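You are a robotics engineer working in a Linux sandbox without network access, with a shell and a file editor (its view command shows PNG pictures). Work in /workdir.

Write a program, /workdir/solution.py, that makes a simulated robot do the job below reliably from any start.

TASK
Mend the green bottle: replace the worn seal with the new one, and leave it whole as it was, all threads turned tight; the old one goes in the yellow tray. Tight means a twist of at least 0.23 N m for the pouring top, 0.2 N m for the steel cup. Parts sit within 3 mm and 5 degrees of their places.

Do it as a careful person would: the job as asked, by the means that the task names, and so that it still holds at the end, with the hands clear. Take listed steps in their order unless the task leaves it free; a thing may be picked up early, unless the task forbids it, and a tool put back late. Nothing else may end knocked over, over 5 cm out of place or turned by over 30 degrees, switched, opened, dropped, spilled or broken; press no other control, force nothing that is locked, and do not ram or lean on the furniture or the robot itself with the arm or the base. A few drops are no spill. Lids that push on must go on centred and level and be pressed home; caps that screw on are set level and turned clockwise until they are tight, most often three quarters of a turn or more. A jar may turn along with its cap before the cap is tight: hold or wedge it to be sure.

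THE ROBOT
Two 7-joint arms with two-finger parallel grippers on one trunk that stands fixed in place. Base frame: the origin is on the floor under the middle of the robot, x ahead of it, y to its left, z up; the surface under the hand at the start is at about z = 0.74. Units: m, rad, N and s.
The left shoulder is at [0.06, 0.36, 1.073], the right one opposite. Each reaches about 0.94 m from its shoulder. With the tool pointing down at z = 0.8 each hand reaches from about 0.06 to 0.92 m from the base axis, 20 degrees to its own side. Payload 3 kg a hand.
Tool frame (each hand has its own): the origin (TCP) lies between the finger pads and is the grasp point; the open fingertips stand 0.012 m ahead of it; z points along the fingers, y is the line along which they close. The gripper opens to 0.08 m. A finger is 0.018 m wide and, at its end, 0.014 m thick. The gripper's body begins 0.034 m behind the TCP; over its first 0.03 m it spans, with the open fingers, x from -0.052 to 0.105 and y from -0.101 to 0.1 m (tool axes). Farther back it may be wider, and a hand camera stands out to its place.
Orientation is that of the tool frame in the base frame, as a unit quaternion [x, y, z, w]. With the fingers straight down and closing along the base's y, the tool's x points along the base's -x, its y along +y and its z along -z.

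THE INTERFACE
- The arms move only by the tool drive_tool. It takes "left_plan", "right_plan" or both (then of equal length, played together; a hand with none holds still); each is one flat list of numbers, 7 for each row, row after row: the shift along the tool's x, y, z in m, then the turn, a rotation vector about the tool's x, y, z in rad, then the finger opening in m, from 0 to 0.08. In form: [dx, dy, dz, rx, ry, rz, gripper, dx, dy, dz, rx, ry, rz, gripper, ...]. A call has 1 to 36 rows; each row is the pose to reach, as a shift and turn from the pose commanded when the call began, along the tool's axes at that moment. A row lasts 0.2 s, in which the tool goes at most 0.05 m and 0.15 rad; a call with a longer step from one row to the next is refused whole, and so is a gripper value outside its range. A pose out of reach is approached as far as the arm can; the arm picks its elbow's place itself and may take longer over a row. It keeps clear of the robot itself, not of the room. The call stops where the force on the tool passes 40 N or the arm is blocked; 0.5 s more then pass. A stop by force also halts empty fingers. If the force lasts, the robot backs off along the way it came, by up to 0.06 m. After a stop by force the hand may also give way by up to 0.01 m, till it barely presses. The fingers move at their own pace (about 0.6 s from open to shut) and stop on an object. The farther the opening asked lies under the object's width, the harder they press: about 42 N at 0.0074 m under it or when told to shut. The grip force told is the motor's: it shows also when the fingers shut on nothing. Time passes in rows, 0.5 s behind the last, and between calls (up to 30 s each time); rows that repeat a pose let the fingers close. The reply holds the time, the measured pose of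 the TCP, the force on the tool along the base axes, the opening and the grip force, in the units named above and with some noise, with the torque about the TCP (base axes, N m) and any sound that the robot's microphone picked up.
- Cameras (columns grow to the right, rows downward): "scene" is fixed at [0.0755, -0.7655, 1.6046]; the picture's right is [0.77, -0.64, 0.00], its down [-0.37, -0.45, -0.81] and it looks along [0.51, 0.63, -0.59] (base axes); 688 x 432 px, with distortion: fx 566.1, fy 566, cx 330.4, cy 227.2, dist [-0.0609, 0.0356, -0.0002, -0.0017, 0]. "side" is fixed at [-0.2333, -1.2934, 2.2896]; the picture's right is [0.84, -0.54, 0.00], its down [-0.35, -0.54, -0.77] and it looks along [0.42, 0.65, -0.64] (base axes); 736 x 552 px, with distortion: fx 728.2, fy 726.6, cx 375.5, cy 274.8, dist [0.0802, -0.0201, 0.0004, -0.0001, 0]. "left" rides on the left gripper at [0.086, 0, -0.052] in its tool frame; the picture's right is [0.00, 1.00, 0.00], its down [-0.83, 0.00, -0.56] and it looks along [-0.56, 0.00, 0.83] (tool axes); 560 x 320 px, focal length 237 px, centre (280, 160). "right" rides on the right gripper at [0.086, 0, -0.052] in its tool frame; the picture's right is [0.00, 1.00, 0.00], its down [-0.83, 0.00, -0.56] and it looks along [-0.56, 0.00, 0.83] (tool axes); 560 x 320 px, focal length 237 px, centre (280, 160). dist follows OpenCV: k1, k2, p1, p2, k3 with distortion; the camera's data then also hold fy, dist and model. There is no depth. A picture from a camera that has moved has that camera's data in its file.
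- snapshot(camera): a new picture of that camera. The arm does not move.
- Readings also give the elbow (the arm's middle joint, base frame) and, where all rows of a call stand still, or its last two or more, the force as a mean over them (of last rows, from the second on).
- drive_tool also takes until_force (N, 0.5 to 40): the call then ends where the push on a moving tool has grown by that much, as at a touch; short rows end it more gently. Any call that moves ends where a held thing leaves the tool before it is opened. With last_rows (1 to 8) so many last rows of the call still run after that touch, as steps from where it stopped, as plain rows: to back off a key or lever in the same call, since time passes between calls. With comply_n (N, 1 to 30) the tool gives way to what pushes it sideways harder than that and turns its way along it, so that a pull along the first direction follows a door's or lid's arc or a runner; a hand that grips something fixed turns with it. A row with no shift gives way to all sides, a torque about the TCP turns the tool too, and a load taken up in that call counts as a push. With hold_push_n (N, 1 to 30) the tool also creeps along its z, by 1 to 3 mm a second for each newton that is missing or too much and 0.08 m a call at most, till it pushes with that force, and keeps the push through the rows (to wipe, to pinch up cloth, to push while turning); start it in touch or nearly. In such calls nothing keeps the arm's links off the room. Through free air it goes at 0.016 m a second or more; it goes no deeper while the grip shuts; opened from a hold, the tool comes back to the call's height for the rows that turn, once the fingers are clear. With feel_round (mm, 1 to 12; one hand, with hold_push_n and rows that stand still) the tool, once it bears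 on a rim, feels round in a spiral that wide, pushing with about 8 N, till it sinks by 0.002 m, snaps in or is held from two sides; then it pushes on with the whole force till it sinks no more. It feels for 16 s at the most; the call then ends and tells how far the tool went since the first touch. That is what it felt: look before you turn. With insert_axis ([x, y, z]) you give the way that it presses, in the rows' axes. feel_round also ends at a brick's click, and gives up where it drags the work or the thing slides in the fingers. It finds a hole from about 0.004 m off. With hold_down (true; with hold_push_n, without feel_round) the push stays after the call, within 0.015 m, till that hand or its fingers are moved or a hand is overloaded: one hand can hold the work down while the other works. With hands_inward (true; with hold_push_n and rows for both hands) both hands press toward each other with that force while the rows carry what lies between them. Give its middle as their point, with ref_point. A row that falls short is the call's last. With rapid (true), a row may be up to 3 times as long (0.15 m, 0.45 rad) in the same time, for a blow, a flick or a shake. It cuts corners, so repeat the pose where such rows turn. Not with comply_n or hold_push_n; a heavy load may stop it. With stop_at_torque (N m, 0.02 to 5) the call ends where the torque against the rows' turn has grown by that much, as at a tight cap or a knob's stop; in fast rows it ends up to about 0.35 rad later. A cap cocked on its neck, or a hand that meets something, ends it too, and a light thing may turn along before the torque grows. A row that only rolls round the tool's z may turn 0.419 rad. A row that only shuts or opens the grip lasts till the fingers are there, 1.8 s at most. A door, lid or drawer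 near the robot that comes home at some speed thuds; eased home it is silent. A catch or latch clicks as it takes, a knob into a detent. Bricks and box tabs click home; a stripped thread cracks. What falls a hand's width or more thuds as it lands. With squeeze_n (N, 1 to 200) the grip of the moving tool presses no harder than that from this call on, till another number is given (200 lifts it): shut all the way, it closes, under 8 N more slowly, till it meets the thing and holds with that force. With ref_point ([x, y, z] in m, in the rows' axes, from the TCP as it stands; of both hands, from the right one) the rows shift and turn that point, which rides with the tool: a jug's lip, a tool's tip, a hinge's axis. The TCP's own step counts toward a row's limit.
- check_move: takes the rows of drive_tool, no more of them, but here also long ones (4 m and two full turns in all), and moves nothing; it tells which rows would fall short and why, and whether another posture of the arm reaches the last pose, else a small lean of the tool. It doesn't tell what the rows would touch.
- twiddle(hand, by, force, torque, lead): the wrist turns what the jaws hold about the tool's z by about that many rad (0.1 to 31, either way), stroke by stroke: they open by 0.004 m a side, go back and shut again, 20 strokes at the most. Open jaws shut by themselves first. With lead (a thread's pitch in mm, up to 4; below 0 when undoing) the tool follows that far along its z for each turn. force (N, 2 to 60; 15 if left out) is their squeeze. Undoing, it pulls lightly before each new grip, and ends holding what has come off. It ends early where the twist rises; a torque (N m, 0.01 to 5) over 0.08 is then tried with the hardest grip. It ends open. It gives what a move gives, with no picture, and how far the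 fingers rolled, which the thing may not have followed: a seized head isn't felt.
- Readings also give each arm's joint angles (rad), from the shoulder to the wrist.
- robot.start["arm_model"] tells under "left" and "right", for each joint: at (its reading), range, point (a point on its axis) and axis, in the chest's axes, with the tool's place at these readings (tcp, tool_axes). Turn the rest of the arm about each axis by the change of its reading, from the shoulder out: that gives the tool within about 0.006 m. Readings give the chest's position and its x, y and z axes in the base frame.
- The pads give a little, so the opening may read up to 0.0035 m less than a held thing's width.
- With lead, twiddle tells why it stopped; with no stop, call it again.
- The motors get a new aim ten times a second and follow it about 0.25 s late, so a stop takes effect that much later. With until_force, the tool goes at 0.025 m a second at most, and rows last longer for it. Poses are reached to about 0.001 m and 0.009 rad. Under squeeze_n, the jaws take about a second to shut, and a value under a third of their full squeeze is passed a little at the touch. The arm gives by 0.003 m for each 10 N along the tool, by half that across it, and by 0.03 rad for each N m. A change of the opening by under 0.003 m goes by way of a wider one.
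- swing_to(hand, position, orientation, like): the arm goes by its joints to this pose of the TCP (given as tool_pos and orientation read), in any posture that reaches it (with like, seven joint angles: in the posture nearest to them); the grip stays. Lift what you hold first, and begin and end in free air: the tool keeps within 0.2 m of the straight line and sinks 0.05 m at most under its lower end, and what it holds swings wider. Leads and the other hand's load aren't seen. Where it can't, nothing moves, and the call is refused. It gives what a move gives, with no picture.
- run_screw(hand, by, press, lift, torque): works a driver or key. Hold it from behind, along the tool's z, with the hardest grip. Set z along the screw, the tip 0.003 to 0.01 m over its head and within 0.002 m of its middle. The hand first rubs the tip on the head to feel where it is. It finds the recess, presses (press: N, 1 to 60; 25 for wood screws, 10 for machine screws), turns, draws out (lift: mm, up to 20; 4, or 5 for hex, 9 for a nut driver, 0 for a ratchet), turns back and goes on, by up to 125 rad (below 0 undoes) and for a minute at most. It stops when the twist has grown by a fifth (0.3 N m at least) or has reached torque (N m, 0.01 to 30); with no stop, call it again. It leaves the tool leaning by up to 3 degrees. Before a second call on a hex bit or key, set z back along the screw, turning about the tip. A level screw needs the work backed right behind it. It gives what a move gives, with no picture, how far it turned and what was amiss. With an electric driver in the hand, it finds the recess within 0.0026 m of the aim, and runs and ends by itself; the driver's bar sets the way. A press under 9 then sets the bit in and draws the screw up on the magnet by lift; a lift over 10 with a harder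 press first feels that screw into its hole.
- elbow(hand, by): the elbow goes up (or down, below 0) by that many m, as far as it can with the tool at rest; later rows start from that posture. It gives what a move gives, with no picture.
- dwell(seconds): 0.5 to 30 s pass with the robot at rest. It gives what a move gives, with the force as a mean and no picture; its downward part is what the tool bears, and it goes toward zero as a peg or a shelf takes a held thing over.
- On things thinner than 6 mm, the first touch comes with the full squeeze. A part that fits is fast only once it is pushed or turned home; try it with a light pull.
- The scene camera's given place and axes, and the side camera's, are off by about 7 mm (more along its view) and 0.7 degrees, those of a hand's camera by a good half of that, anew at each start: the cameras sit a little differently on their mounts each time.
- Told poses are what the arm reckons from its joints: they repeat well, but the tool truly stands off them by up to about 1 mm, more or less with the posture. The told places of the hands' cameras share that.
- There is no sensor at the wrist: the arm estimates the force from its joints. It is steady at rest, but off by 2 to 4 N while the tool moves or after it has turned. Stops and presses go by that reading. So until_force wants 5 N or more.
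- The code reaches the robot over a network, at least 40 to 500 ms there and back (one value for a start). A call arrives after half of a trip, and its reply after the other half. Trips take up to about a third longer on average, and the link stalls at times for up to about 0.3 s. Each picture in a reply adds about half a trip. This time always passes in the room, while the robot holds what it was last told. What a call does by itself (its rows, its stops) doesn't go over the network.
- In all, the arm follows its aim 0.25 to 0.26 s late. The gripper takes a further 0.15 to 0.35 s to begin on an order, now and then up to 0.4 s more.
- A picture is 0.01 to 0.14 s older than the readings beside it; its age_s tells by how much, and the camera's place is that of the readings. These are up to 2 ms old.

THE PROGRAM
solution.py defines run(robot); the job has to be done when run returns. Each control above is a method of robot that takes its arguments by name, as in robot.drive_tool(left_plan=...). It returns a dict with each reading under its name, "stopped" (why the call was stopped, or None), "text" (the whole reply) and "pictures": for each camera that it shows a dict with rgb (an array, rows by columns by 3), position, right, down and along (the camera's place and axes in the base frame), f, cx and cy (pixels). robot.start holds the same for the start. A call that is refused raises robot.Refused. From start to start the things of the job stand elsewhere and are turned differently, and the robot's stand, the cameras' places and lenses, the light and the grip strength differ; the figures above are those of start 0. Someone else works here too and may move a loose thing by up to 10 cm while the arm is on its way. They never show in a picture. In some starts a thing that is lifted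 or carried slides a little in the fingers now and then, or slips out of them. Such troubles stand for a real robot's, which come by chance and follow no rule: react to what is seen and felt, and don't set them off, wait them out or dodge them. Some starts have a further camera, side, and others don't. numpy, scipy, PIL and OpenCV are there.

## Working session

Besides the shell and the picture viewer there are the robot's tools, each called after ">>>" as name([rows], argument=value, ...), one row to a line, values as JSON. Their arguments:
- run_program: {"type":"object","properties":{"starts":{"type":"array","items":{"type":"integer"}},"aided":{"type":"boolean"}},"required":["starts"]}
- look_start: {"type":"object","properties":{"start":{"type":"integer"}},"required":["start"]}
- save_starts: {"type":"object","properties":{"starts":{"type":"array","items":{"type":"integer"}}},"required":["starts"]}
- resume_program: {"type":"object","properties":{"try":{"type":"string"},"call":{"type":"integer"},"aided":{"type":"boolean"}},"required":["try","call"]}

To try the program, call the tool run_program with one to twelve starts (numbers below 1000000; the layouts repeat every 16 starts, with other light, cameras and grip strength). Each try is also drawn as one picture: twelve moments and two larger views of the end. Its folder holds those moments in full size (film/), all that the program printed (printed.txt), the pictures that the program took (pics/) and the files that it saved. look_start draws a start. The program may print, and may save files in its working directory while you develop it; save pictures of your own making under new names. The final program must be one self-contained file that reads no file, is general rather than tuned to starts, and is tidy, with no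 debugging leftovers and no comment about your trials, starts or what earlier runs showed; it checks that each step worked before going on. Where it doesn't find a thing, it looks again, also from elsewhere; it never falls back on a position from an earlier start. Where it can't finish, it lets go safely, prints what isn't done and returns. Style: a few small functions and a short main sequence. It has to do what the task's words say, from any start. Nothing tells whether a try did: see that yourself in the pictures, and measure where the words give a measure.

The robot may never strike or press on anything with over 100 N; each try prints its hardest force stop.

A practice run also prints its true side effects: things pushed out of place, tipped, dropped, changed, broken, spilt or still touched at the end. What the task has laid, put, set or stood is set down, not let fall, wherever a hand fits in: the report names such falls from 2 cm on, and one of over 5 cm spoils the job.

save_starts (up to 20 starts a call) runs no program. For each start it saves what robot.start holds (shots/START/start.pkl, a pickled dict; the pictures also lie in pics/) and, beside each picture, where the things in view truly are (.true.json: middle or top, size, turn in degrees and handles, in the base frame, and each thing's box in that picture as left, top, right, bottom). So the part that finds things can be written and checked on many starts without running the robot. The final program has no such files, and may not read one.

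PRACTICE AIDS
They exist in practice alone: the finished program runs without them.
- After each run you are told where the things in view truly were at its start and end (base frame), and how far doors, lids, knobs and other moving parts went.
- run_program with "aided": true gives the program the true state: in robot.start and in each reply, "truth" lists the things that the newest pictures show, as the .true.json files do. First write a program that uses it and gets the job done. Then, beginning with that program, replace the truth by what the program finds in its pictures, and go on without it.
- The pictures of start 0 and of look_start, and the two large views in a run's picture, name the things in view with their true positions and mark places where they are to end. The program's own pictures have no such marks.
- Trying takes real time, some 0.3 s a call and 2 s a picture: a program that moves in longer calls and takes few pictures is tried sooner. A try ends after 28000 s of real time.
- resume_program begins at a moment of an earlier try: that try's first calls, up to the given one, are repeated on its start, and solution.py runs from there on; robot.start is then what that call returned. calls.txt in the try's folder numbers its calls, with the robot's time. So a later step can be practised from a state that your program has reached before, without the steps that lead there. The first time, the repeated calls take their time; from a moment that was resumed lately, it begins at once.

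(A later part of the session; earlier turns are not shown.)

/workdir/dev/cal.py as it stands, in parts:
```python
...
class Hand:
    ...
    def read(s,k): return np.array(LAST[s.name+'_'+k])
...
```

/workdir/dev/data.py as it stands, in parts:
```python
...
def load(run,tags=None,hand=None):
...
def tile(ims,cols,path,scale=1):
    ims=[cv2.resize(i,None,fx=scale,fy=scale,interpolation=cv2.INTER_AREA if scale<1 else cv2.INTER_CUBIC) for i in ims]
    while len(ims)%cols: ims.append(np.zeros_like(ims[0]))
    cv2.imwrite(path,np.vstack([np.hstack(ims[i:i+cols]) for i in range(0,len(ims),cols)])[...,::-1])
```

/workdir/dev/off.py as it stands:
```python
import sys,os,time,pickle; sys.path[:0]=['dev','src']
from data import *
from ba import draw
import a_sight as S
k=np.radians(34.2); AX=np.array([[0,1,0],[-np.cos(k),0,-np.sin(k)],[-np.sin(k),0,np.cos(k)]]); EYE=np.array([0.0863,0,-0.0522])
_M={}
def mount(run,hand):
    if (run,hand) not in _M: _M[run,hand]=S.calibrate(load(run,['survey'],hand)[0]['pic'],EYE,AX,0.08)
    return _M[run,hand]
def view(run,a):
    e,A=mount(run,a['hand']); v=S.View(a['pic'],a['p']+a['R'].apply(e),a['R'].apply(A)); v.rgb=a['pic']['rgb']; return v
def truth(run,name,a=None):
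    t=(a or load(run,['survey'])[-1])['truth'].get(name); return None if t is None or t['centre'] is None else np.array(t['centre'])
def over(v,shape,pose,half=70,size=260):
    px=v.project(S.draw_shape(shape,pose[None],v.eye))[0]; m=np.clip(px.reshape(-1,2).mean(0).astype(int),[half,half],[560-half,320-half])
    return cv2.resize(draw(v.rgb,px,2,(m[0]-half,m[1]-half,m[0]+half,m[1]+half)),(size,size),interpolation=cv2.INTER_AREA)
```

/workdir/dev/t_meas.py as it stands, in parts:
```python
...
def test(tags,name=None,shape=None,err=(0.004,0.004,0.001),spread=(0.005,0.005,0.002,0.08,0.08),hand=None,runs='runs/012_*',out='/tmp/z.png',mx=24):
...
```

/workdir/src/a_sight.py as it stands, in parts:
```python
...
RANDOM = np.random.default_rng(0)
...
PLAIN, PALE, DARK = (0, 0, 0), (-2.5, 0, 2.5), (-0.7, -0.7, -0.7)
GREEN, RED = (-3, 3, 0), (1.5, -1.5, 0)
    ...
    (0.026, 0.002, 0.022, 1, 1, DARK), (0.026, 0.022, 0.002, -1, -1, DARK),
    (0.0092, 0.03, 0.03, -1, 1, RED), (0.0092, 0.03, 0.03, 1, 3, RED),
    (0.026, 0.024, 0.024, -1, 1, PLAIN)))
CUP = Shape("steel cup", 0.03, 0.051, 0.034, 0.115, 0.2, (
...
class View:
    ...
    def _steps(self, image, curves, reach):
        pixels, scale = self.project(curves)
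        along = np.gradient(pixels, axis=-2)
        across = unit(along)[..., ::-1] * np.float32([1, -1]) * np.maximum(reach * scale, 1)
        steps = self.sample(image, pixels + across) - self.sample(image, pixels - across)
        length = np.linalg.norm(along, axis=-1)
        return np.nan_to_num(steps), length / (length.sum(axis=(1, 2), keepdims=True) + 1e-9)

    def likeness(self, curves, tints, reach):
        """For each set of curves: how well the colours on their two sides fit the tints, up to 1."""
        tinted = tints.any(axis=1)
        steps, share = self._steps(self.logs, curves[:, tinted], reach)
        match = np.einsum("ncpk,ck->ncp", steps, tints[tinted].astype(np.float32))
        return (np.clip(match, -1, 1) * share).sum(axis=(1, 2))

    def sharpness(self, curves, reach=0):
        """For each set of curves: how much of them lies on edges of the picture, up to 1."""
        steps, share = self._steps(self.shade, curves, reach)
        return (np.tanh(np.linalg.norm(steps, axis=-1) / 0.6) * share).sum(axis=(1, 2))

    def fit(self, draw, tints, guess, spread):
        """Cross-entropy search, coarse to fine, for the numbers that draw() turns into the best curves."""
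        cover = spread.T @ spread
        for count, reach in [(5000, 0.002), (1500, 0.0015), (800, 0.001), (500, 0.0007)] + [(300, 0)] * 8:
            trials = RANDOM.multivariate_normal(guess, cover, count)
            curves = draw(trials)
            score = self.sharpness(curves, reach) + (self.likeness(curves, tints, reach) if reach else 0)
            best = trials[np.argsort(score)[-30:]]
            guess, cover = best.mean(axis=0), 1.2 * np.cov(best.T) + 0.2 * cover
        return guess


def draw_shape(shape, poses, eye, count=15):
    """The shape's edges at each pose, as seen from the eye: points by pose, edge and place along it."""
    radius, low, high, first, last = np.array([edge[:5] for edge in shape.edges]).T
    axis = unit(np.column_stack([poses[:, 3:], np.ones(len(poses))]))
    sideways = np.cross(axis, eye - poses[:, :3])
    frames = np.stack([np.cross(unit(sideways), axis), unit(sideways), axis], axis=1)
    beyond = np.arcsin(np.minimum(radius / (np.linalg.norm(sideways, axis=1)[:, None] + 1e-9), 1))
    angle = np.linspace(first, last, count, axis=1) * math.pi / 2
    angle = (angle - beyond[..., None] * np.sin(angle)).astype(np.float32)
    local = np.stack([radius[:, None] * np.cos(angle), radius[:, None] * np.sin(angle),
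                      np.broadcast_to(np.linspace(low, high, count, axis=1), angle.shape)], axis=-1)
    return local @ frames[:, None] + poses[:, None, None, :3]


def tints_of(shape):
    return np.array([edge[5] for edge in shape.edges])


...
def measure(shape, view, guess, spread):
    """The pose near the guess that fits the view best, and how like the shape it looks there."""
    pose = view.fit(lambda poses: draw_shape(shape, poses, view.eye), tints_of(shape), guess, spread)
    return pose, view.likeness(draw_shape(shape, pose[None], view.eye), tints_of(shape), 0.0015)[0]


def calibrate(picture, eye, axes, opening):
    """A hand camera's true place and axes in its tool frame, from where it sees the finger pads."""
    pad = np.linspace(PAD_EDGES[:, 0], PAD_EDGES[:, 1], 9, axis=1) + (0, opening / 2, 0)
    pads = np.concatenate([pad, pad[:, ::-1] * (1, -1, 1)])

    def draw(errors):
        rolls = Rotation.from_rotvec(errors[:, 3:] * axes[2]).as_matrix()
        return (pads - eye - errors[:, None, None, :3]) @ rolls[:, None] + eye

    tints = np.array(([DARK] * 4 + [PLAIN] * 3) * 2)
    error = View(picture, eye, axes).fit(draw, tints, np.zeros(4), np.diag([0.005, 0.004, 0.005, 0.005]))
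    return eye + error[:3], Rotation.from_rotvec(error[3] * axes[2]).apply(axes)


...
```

```bash
cd /workdir && python - <<'E'
s=open('src/a_sight.py').read()
s=s.replace("""    (0.0092, 0.03, 0.03, -1, 1, RED), (0.0092, 0.03, 0.03, 1, 3, RED),
    (0.026, 0.024, 0.024, -1, 1, PLAIN)))""","""    (0.0092, 0.027, 0.027, -1, 1, RED), (0.0092, 0.03, 0.03, 1, 3, RED), (0.0092, 0.03, 0.03, -1, 1, PLAIN),
    (0.026, 0.024, 0.024, -1, 1, PLAIN), (0.023, 0.027, 0.027, -1, 1, PLAIN)))""")
s=s.replace("""        length = np.linalg.norm(along, axis=-1)
        return np.nan_to_num(steps), length / (length.sum(axis=(1, 2), keepdims=True) + 1e-9)
""","""        weight = np.linalg.norm(along, axis=-1) ** 0.5
        return np.nan_to_num(steps), weight / (weight.sum(axis=(1, 2), keepdims=True) + 1e-9)
""")
s=s.replace("axis=-1) / 0.6)","axis=-1) / 0.4)")
a=s.index("    def fit("); b=s.index("def draw_shape")
s=s[:a]+'''    def fit(self, draw, guess, spread, tints=None):
        """Cross-entropy search, coarse to fine, for the numbers that draw() turns into the best curves."""
        cover = spread.T @ spread
        for count, blur in [(5000, 1), (1500, 0.7), (800, 0.5), (500, 0.35)] + [(300, 0)] * 7:
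            trials = RANDOM.multivariate_normal(guess, cover, count)
            curves = draw(trials)
            if blur and tints is not None:
                score = self.sharpness(curves, 0.002 * blur) + self.likeness(curves, tints, 0.002 * blur)
            else:
                score = self.sharpness(curves, 0.001 * blur)
            best = trials[np.argsort(score)[-30:]]
            guess, cover = best.mean(axis=0), 1.2 * np.cov(best.T) + 0.2 * cover
        return guess


'''+s[b:]
s=s.replace("view.fit(lambda poses: draw_shape(shape, poses, view.eye), tints_of(shape), guess, spread)","view.fit(lambda poses: draw_shape(shape, poses, view.eye), guess, spread, tints_of(shape))")
s=s.replace(".fit(draw, tints, np.zeros(4), np.diag([0.005, 0.004, 0.005, 0.005]))",".fit(draw, np.zeros(4), np.diag([0.005, 0.004, 0.005, 0.005]), tints)")
open('src/a_sight.py','w').write(s)
E
cat > dev/t_m2.py <<'E'
from t_meas import *
sp=(0.003,0.003,0.001,0.01,0.01); er=(0.003,0.003,0.001)
test(['above worn','seal on'],'vacuum bottle',S.NECK,err=er,spread=sp,hand='left')
test(['above worn'],'worn seal',err=er,spread=sp,hand='left',out='/tmp/z2.png')
test(['seal on'],'new seal',err=er,spread=sp,hand='left',out='/tmp/z2.png')
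test(['above steel','done steel','above pour','done pour'],err=(0.003,0.003,0.003),spread=(0.003,0.003,0.003,0.03,0.03),hand='left',out='/tmp/z2.png')
test(['side'],'vacuum bottle',err=(0.006,0.006,0),spread=(0.006,0.006,0.0001,0.001,0.001),out='/tmp/z3.png')
E
OMP_NUM_THREADS=1 python dev/t_m2.py
```

```text
_start0  left  above worn             err [ 0.5  0.2 -0. ] tilt 2.0/1.0 like 1.00  0.10s
_start0  left  seal on                err [-0.4 -2.5 -2.3] tilt 2.8/1.0 like 1.00  0.10s
start14  left  above worn             err [-1.4 -1.9 -1. ] tilt 2.8/0.0 like 1.00  0.10s
start14  left  seal on                err [-2.6 -0.9 -2.4] tilt 4.5/0.0 like 1.00  0.10s
start15  left  above worn             err [ 4.9 10.   2.9] tilt 1.5/14.0 like 0.13  0.10s
start15  left  above worn             err [0.3 8.6 1.8] tilt 3.2/14.0 like 0.29  0.10s
_start6  left  above worn             err [-0.3 -0.1 -0.9] tilt 1.0/0.0 like 1.00  0.10s
_start6  left  seal on                err [-2.9 -3.5 -4.6] tilt 1.4/0.0 like 1.00  0.10s
_start9  left  above worn             err [ 0.5  0.2 -1.5] tilt 0.9/0.0 like 1.00  0.11s
_start9  left  seal on                err [-0.5 -0.6 -3.2] tilt 2.7/0.0 like 1.00  0.10s
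_start0  left  above worn             err [ -2.2 -17.4  -7.8] tilt 4.3/1.0 like 0.49  0.19s
start14  left  above worn             err [2.7 1.1 0.1] tilt 4.0/0.0 like 0.43  0.18s
start15  left  above worn             err [0.5 0.3 1.3] tilt 4.6/14.0 like 0.16  0.19s
start15  left  above worn             err [-0.5 -0.4  0.5] tilt 2.1/14.0 like 0.16  0.18s
_start6  left  above worn             err [-10.9 -21.4 -11.3] tilt 7.6/0.0 like -0.41  0.18s
_start9  left  above worn             err [ 1.9  2.6 -2.1] tilt 4.8/0.0 like 0.42  0.19s
_start0  left  seal on                err [-0.8  5.2  4.5] tilt 7.9/1.0 like 0.16  0.18s
start14  left  seal on                err [ 1.8  6.  -2. ] tilt 4.6/0.0 like 0.02  0.18s
_start6  left  seal on                err [-0.7  0.9  1.4] tilt 0.4/0.0 like -0.00  0.18s
_start9  left  seal on                err [0.6 6.8 3.9] tilt 4.6/0.0 like 0.14  0.18s
_start0  left  above steel cup        err [1.6 4.  0.9] tilt 2.0/0.0 like 0.36  0.16s
_start0  left  above pouring top      err [0.2 0.9 0.5] tilt 0.4/0.0 like 0.85  0.30s
_start0  left  done pouring top       err [0.4 0.8 0.2] tilt 0.2/0.0 like 1.00  0.29s
_start0  left  done steel cup         err [2.  3.2 1.3] tilt 2.4/0.0 like 0.35  0.17s
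start14  left  above steel cup        err [1.1 1.7 1. ] tilt 1.4/0.0 like 0.38  0.17s
start14  left  above pouring top      err [-0.   0.1  0.5] tilt 0.6/0.0 like 0.87  0.29s
start14  left  done pouring top       err [-0.2 -0.8  0.4] tilt 0.8/0.0 like 0.98  0.29s
start14  left  done steel cup         err [1.8 2.3 0.5] tilt 1.7/0.0 like 0.38  0.17s
start15  left  above steel cup        err [1.1 2.  0.4] tilt 1.6/0.0 like 0.36  0.17s
start15  left  above pouring top      err [-0.6 -0.1 -0.2] tilt 1.1/0.0 like 0.74  0.28s
_start6  left  above steel cup        err [1.1 2.9 1.6] tilt 1.6/0.0 like 0.32  0.17s
_start6  left  above pouring top      err [-0.3 -0.5 -0.1] tilt 0.8/0.0 like 0.84  0.28s
_start6  left  done pouring top       err [-1.4 -0.4 -0.2] tilt 0.9/0.0 like 0.95  0.28s
_start6  left  done steel cup         err [0.9 1.9 1.8] tilt 1.5/0.0 like 0.32  0.16s
_start9  left  above steel cup        err [ 1.3  2.8 -0.3] tilt 2.2/0.0 like 0.36  0.16s
_start9  left  above pouring top      err [ 0.3  1.3 -0.6] tilt 0.9/0.0 like 0.89  0.28s
_start9  left  done pouring top       err [-0.2  0.8 -1.4] tilt 0.5/0.0 like 1.00  0.28s
_start9  left  done steel cup         err [2.4 3.5 0.2] tilt 2.4/1.0 like 0.35  0.16s
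_start0  right side far               err [-1.3  4.4  1.3] tilt 0.3/0.0 like 0.71  0.16s
_start0  right side near              err [1.9 1.1 0.5] tilt 0.3/0.0 like 0.68  0.15s
start14  right side far               err [2.7 1.8 0.6] tilt 0.4/0.0 like 0.69  0.20s
start14  right side near              err [-0.4  1.3  0.5] tilt 0.4/0.0 like 0.73  0.20s
start15  right side far               err [0.7 0.8 0.8] tilt 0.1/0.0 like 0.79  0.20s
start15  right side near              err [0.9 0.4 1.4] tilt 0.2/0.0 like 0.74  0.18s
_start6  right side far               err [1.2 0.8 1.2] tilt 0.3/0.0 like 0.76  0.15s
_start6  right side near              err [-1.9  0.7  1.2] tilt 0.1/0.0 like 0.73  0.15s
_start9  right side far               err [-1.3  2.6  0.7] tilt 0.0/0.0 like 0.73  0.14s
_start9  right side near              err [-1.7 -0.   1.5] tilt 0.4/0.0 like 0.69  0.14s
```

View /tmp/z.png

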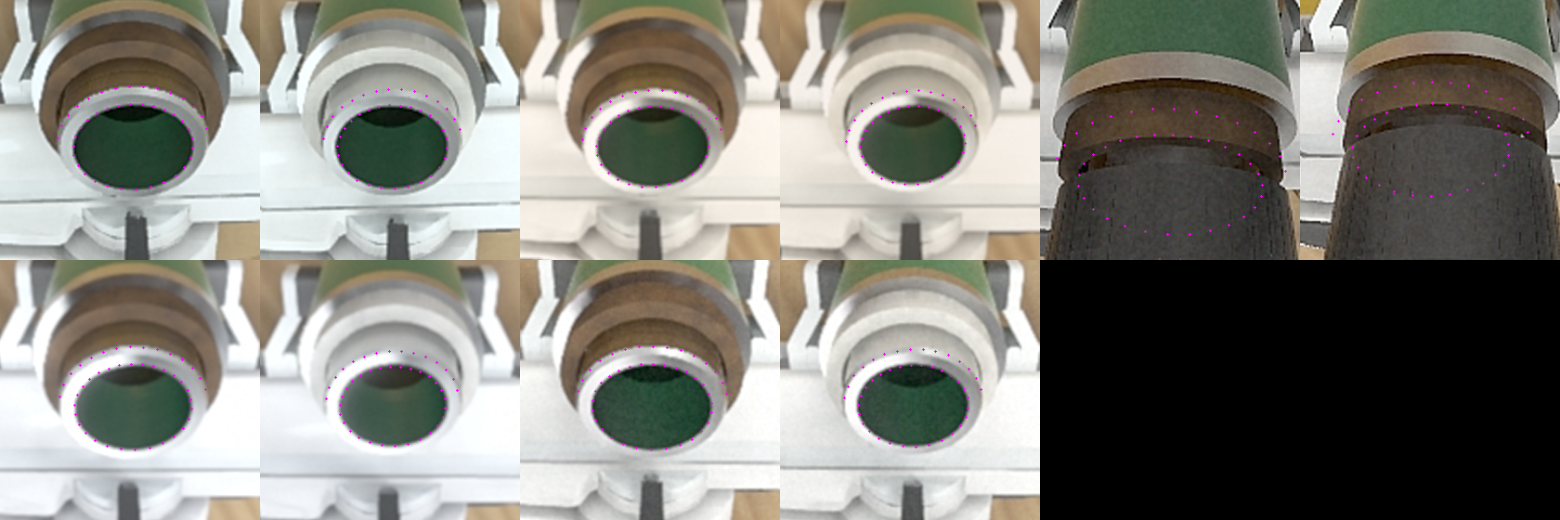

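```bash
cd /workdir && cat > dev/t_m2.py <<'E'
from t_meas import *
ims=[]
for run in ['runs/012_start0','runs/012_start6','runs/012_start9']:
    for a in load(run,['above worn','lift worn','seal on','done'],'right'): ims.append(a['pic']['rgb'][:200,140:420])
tile(ims,5,'/tmp/z3.png')
sp=(0.003,0.003,0,0,0); er=(0.003,0.003,0)
test(['above worn','seal on'],'vacuum bottle',S.NECK,err=er,spread=sp,hand='left')
test(['above steel','done steel'],err=(0.003,0.003,0.003),spread=(0.003,0.003,0.003,0.0,0.0),hand='left',out='/tmp/z2.png')
test(['above pour','done pour'],err=(0.003,0.003,0.003),spread=(0.003,0.003,0.003,0.0,0.0),hand='left',out='/tmp/z.png')
E
OMP_NUM_THREADS=1 python dev/t_m2.py
```

```text
_start0  left  above worn             err [ 1.2  0.4 -0. ] tilt 0.0/1.0 like 1.00  0.14s
_start0  left  seal on                err [ 0.3  0.3 -0. ] tilt 0.0/1.0 like 1.00  0.14s
start14  left  above worn             err [ 0.1 -1.1 -0. ] tilt 0.0/0.0 like 1.00  0.10s
start14  left  seal on                err [-0.1  0.  -0. ] tilt 0.0/0.0 like 1.00  0.11s
start15  left  above worn             err [4.1 5.3 0. ] tilt 0.0/14.0 like 0.07  0.10s
start15  left  above worn             err [-3.9  6.1  0. ] tilt 0.0/14.0 like 0.27  0.10s
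_start6  left  above worn             err [0.3 0.8 0. ] tilt 0.0/0.0 like 1.00  0.10s
_start6  left  seal on                err [-0.4 -0.7 -0. ] tilt 0.0/0.0 like 1.00  0.09s
_start9  left  above worn             err [ 0.5  1.2 -0. ] tilt 0.0/0.0 like 1.00  0.10s
_start9  left  seal on                err [ 1.   1.9 -0. ] tilt 0.0/0.0 like 1.00  0.10s
_start0  left  above steel cup        err [0.9 2.1 0.8] tilt 0.0/0.0 like 0.36  0.18s
_start0  left  done steel cup         err [0.6 1.1 0.8] tilt 0.0/0.0 like 0.37  0.24s
start14  left  above steel cup        err [0.5 0.3 0.6] tilt 0.0/0.0 like 0.40  0.16s
start14  left  done steel cup         err [1.2 1.5 1.5] tilt 0.0/0.0 like 0.37  0.16s
start15  left  above steel cup        err [ 0.6  0.3 -0.3] tilt 0.0/0.0 like 0.37  0.17s
_start6  left  above steel cup        err [0.6 1.3 1.3] tilt 0.0/0.0 like 0.32  0.17s
_start6  left  done steel cup         err [0.3 0.7 1.8] tilt 0.0/0.0 like 0.32  0.17s
_start9  left  above steel cup        err [ 0.4  0.4 -0.8] tilt 0.0/0.0 like 0.37  0.16s
_start9  left  done steel cup         err [ 1.   1.5 -0.4] tilt 0.0/1.0 like 0.37  0.17s
_start0  left  above pouring top      err [0.1 1.1 0.6] tilt 0.0/0.0 like 0.85  0.31s
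_start0  left  done pouring top       err [0.5 0.9 0.3] tilt 0.0/0.0 like 1.00  0.30s
start14  left  above pouring top      err [0.2 0.3 0.5] tilt 0.0/0.0 like 0.88  0.36s
start14  left  done pouring top       err [-0.  -0.4  0.4] tilt 0.0/0.0 like 0.98  0.27s
start15  left  above pouring top      err [0.3 0.4 0.6] tilt 0.0/0.0 like 0.74  0.28s
_start6  left  above pouring top      err [-0.4 -0.1  0.2] tilt 0.0/0.0 like 0.85  0.27s
_start6  left  done pouring top       err [-1.1  0.1  0.1] tilt 0.0/0.0 like 0.96  0.35s
_start9  left  above pouring top      err [ 0.4  1.  -0.6] tilt 0.0/0.0 like 0.89  0.31s
_start9  left  done pouring top       err [-0.1  0.7 -1.5] tilt 0.0/0.0 like 1.00  0.32s
```

View /tmp/z3.png

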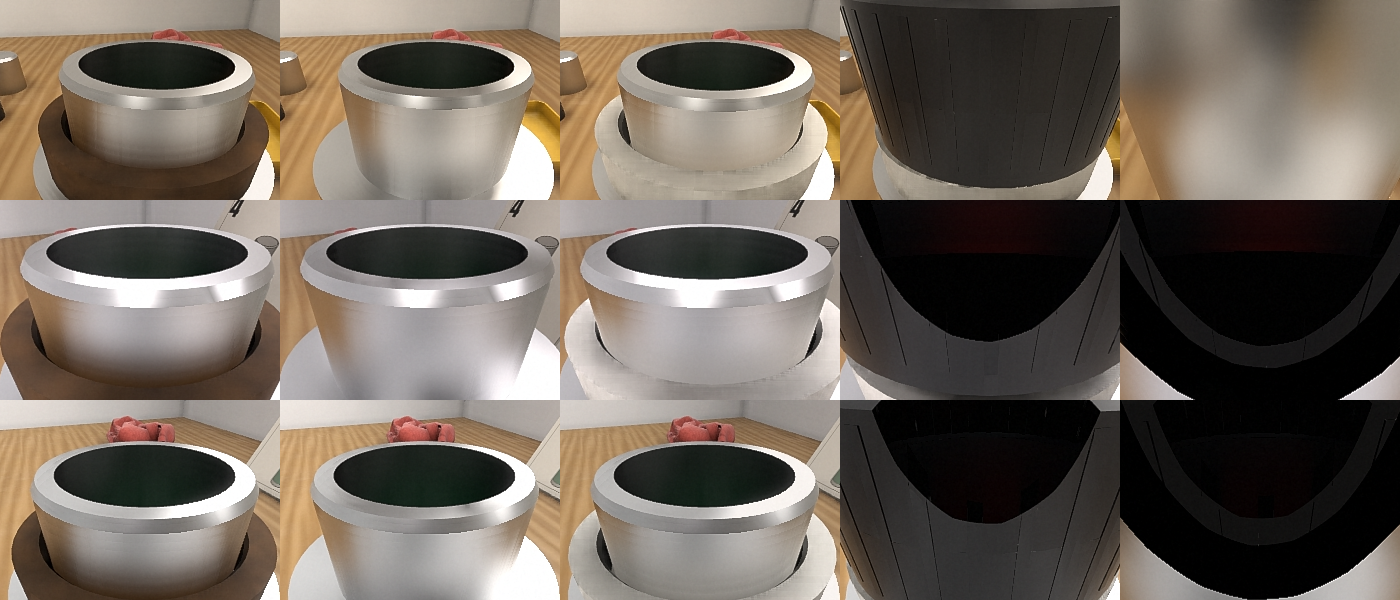

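View /tmp/z2.png

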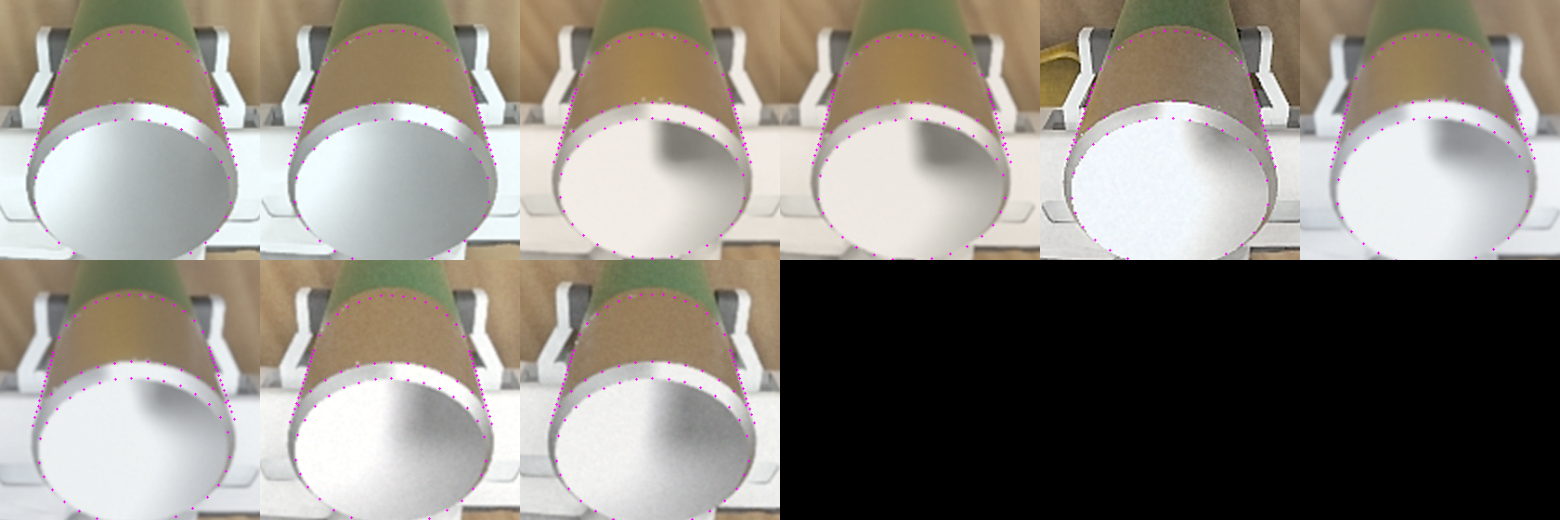

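```bash
cd /workdir && ls runs/012_start15 runs/012_start15/film; grep -l check_move dev/*.py; grep -rh -i -m3 "fall short\|falls short\|all rows\|reach" runs/00*/printed.txt runs/01[01]*/printed.txt | cut -c1-400 | head -20; sed -n '/^def run/,$p' dev/cal.py; python - <<'E'
import pickle,numpy as np
from scipy.spatial.transform import Rotation as R
np.set_printoptions(precision=4,suppress=True,linewidth=170)
for k in range(0,16,3):
    s=pickle.load(open(f'shots/{k}/start.pkl','rb'))
    for h in('left','right'):
        p=s['pictures'][h]; r=R.from_quat(s[h+'_orientation']).inv()
        print(k,h,r.apply(np.array(p['position'])-s[h+'_tool_pos']),r.apply(p['along']),p['f'],s[h+'_tool_pos'])
print(s.keys()); print(s['arm_model']['left'])
E
```

```text
runs/012_start15:
calls.txt
film
film.png
meta.json
pics
printed.txt
solution.py

runs/012_start15/film:
00_0s.png
01_14s.png
02_25s.png
03_38s.png
04_52s.png
05_68s.png
06_88s.png
07_107s.png
08_122s.png
09_140s.png
10_157s.png
11_169s.png
def run(robot):
    note(robot.start); L=Hand(robot,'left'); R=Hand(robot,'right')
    for h,y in((L,0.2),(R,-0.2)):
        h.go([0.50,y,1.08],R=down(0)); h.look('survey')
        h.go([0.48,y,1.08],R=down(0,-0.4)); h.look('survey')
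        h.go([0.66,y,1.08],R=down(0,-0.3)); h.look('survey')
        h.go([0.45,2.2*y,1.08],R=down(0))
    for h,y,yaws in((L,0.44,(20,-40,-100,-160)),(R,-0.44,(-30,30,90,150))):
        c=T('vacuum bottle')
        if np.hypot(*(c-SHOULDER[h.name])[:2])>0.80: continue
        h.go(at(c,1.0),R=down(rad(yaws[0]))); h.look('cal')
        for i,a in enumerate(yaws):
            c=T('vacuum bottle')
            for z in ((0.97,0.935),(0.935,0.97))[i%2]:
                h.go(at(c,z),R=down(rad(a)),turn=0.39 if abs(h.p[2]-z)<1e-4 and np.linalg.norm((h.p-c)[:2])<1e-5 else 0.14); h.look('cal')
        h.go(at(c,1.05),[0.45,y,1.08],R=down(0))
0 left [ 0.0864 -0.0002 -0.0524] [-0.5646  0.0003  0.8254] 236.7 [0.5074, 0.3737, 1.13]
0 right [ 0.0868  0.0016 -0.0512] [-0.564   0.      0.8257] 236.7 [0.542, -0.0927, 1.1105]
3 left [ 0.0867  0.0003 -0.0521] [-0.5622  0.0005  0.827 ] 236.7 [0.5084, 0.1578, 1.1127]
3 right [ 0.0856  0.0007 -0.0514] [-0.5618  0.0007  0.8273] 236.7 [0.5836, -0.379, 1.1396]
6 left [ 0.0863 -0.0004 -0.0523] [-0.5635 -0.0014  0.8262] 236.7 [0.5593, 0.2419, 1.0642]
6 right [ 0.0878 -0.0007 -0.0511] [-0.5631 -0.002   0.8265] 236.7 [0.5111, -0.2171, 1.1567]
9 left [ 0.0862 -0.0001 -0.0523] [-0.5624  0.0005  0.8269] 236.7 [0.5462, 0.1832, 1.1537]
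9 right [ 0.086  -0.0013 -0.0516] [-0.5623  0.0005  0.8269] 236.7 [0.5304, -0.2794, 1.0681]
12 left [ 0.0866  0.0001 -0.0522] [-0.5629 -0.0011  0.8264] 236.7 [0.5463, 0.2557, 1.1385]
12 right [ 0.0867  0.0012 -0.0514] [-0.5626 -0.0007  0.8268] 236.7 [0.5443, -0.2238, 1.0938]
15 left [ 0.0861  0.0003 -0.052 ] [-0.5621  0.0017  0.8271] 236.7 [0.5586, 0.1208, 1.078]
15 right [ 0.0848  0.0001 -0.0514] [-0.5622  0.0012  0.827 ] 236.7 [0.4426, -0.293, 1.0614]
dict_keys(['stopped', 'text', 'time_s', 'left_tool_pos', 'left_orientation', 'left_ft_force', 'left_wrist_torque', 'left_grip_width', 'left_grip_force', 'left_joint angles', 'left_elbow', 'right_tool_pos', 'right_orientation', 'right_ft_force', 'right_wrist_torque', 'right_grip_width', 'right_grip_force', 'right_joint angles', 'right_elbow', 'chest position', 'chest axes', 'pictures', 'arm_model'])
{'at': [0.37036, 0.01204, 0.07767, 2.03662, -0.00157, 1.0931, 0.44872], 'range': [[-2.86234, 2.86234], [-1.72788, 1.72788], [-2.86234, 2.86234], [0.10472, 3.03687], [-2.86234, 2.86234], [-0.57596, 3.12414], [-3.64774, 2.07694]], 'point': [[0.06, 0.36, 0.0], [0.06, 0.36, 0.0], [0.0635, 0.3586, 0.316], [0.1379, 0.3229, 0.315], [0.4794, 0.1586, 0.2117], [0.4794, 0.1586, 0.2117], [0.5587, 0.1205, 0.1047]], 'axis': [[0.0, 0.0, -1.0], [0.362, 0.9322, 0.0], [-0.0112, 0.0043, -0.9999], [0.4332, 0.9013, -0.0009], [-0.8002, 0.3851, 0.4598], [0.4339, 0.901, 0.0005], [-0.0002, -0.0004, 1.0]], 'slides': [False, False, False, False, False, False, False], 'tcp': [0.5587, 0.1205, 0.0047], 'tool_axes': [[-1.0, 0.0, -0.0002], [0.0, 1.0, 0.0004], [0.0002, 0.0004, -1.0]]}
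```

```bash
cd /workdir && ls src dev | tr '\n' ' ' && grep -n "hold\|STUCK\|SIDE\|pushed" runs/012_start15/printed.txt | cut -c1-220 | head; python - <<'E'
import cv2
a=cv2.imread('runs/012_start15/film/05_68s.png'); print(a.shape)
E
```

```text
dev: aid.py ba.py ba_cup.pkl ba_cup.py ba_geo.py ba_geo2.py ba_pad.py ba_pad2.py cal.py data.py e1.py e10.py e2.py e3.py e4.py e5.py e6.py e7.py e8.py e9.py kin.py lib0.py mont.py mount.pkl off.py t1.py t_b.py t_m2.py t_m3.py t_m4.py t_meas.py t_pad.py t_survey.py v1.py vis.py  src: a_sight.py 7:hold right t 43.4 p [ 0.7453 -0.0272  0.8003] F [ 3.  -0.5  5.7] T [-0.23  0.09  0.06] w 0.0594 38.8
87:STUCK worn
(400, 640, 3)
```

View /workdir/runs/012_start15/film/05_68s.png

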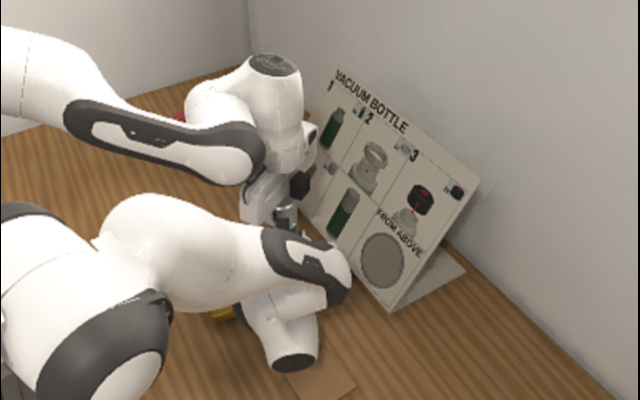

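```bash
cd /workdir && python - <<'E'
import json,glob
for k in (0,2,8,11,13,15):
    f=sorted(glob.glob(f'shots/{k}/pics/*scene*.true.json'))[0]; t=json.load(open(f))
    t=t if isinstance(t,list) else t.get('things',t)
    print(k,[(x['name'],x.get('centre') or x.get('top'),x.get('size'),x.get('yaw'),x.get('tilt')) for x in t if x['name'] not in('steel cup','pouring top','worn seal')])
E
python - <<'E'
import cv2,numpy as np,glob
ims=[cv2.resize(cv2.imread(sorted(glob.glob(f'/workdir/shots/{k}/pics/*scene.png'))[0]),(688,432)) for k in (2,13,8,15)]
cv2.imwrite('/tmp/z.png',np.vstack([np.hstack(ims[:2]),np.hstack(ims[2:])]))
E
```

```text
0 [('vacuum bottle', [0.599, 0.133, 0.808], [0.06, 0.06, 0.137], -84.0, 0), ('new seal', [0.695, -0.121, 0.75], [0.052, 0.052, 0.01], -10.0, 12), ('scrap tray', [0.724, 0.284, 0.744], [0.114, 0.094], -94.0, None), ('seal card', [0.643, -0.109, 0.743], [0.09, 0.09, 0.006], -79.0, 0)]
2 [('vacuum bottle', [0.717, 0.1, 0.808], [0.06, 0.06, 0.137], -154.0, 0), ('new seal', [0.841, 0.011, 0.745], [0.052, 0.052, 0.01], 128.0, 0), ('scrap tray', [0.813, 0.246, 0.744], [0.114, 0.094], -79.0, None), ('seal card', [0.727, -0.122, 0.743], [0.09, 0.09, 0.006], -104.0, 0), ('yellow tray', [0.813, 0.246, 0.751], [0.12, 0.1, 0.022], -79.0, 0)]
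8 [('vacuum bottle', [0.77, 0.065, 0.808], [0.06, 0.06, 0.137], -51.0, 0), ('new seal', [0.788, -0.198, 0.751], [0.052, 0.052, 0.01], -151.0, 0), ('scrap tray', [0.771, 0.193, 0.744], [0.114, 0.094], -90.0, None), ('seal card', [0.751, -0.2, 0.743], [0.09, 0.09, 0.006], -111.0, 0), ('yellow tray', [0.771, 0.193, 0.751], [0.12, 0.1, 0.022], -90.0, 0), ('leaflet', [0.968, -0.083, 0.873], [0.42, 0.193, 0.265], -96.0, 0)]
11 [('vacuum bottle', [0.644, -0.071, 0.808], [0.06, 0.06, 0.137], -95.0, 0), ('new seal', [0.78, -0.002, 0.745], [0.052, 0.052, 0.01], -176.0, 0), ('scrap tray', [0.695, 0.124, 0.744], [0.114, 0.094], -125.0, None), ('yellow tray', [0.695, 0.124, 0.751], [0.12, 0.1, 0.022], -125.0, 0), ('red baby t-shirt', [0.773, 0.417, 0.76], None, None, None), ('seal card', [0.699, -0.23, 0.743], [0.09, 0.09, 0.006], -92.0, 0)]
13 [('vacuum bottle', [0.706, 0.011, 0.808], [0.06, 0.06, 0.137], -30.0, 0), ('new seal', [0.749, -0.117, 0.745], [0.052, 0.052, 0.01], 86.0, 0), ('scrap tray', [0.626, 0.137, 0.744], [0.114, 0.094], -81.0, None), ('seal card', [0.632, -0.259, 0.743], [0.09, 0.09, 0.006], -95.0, 0), ('yellow tray', [0.626, 0.137, 0.751], [0.12, 0.1, 0.022], -81.0, 0), ('red baby t-shirt', [0.723, 0.417, 0.76], None, None, None), ('yellow baby t-shirt', [0.723, -0.529, 0.763], None, None, None), ('leaflet', [0.899, -0.149, 0.873], [0.42, 0.193, 0.265], -90.0, 0)]
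15 [('vacuum bottle', [0.747, -0.025, 0.808], [0.06, 0.06, 0.137], -45.0, 0), ('new seal', [0.767, -0.285, 0.745], [0.052, 0.052, 0.01], -96.0, 0), ('scrap tray', [0.6, -0.041, 0.744], [0.114, 0.094], -7.0, None), ('yellow tray', [0.6, -0.041, 0.751], [0.12, 0.1, 0.022], -7.0, 0), ('seal card', [0.639, -0.275, 0.743], [0.09, 0.09, 0.006], -88.0, 0)]
```

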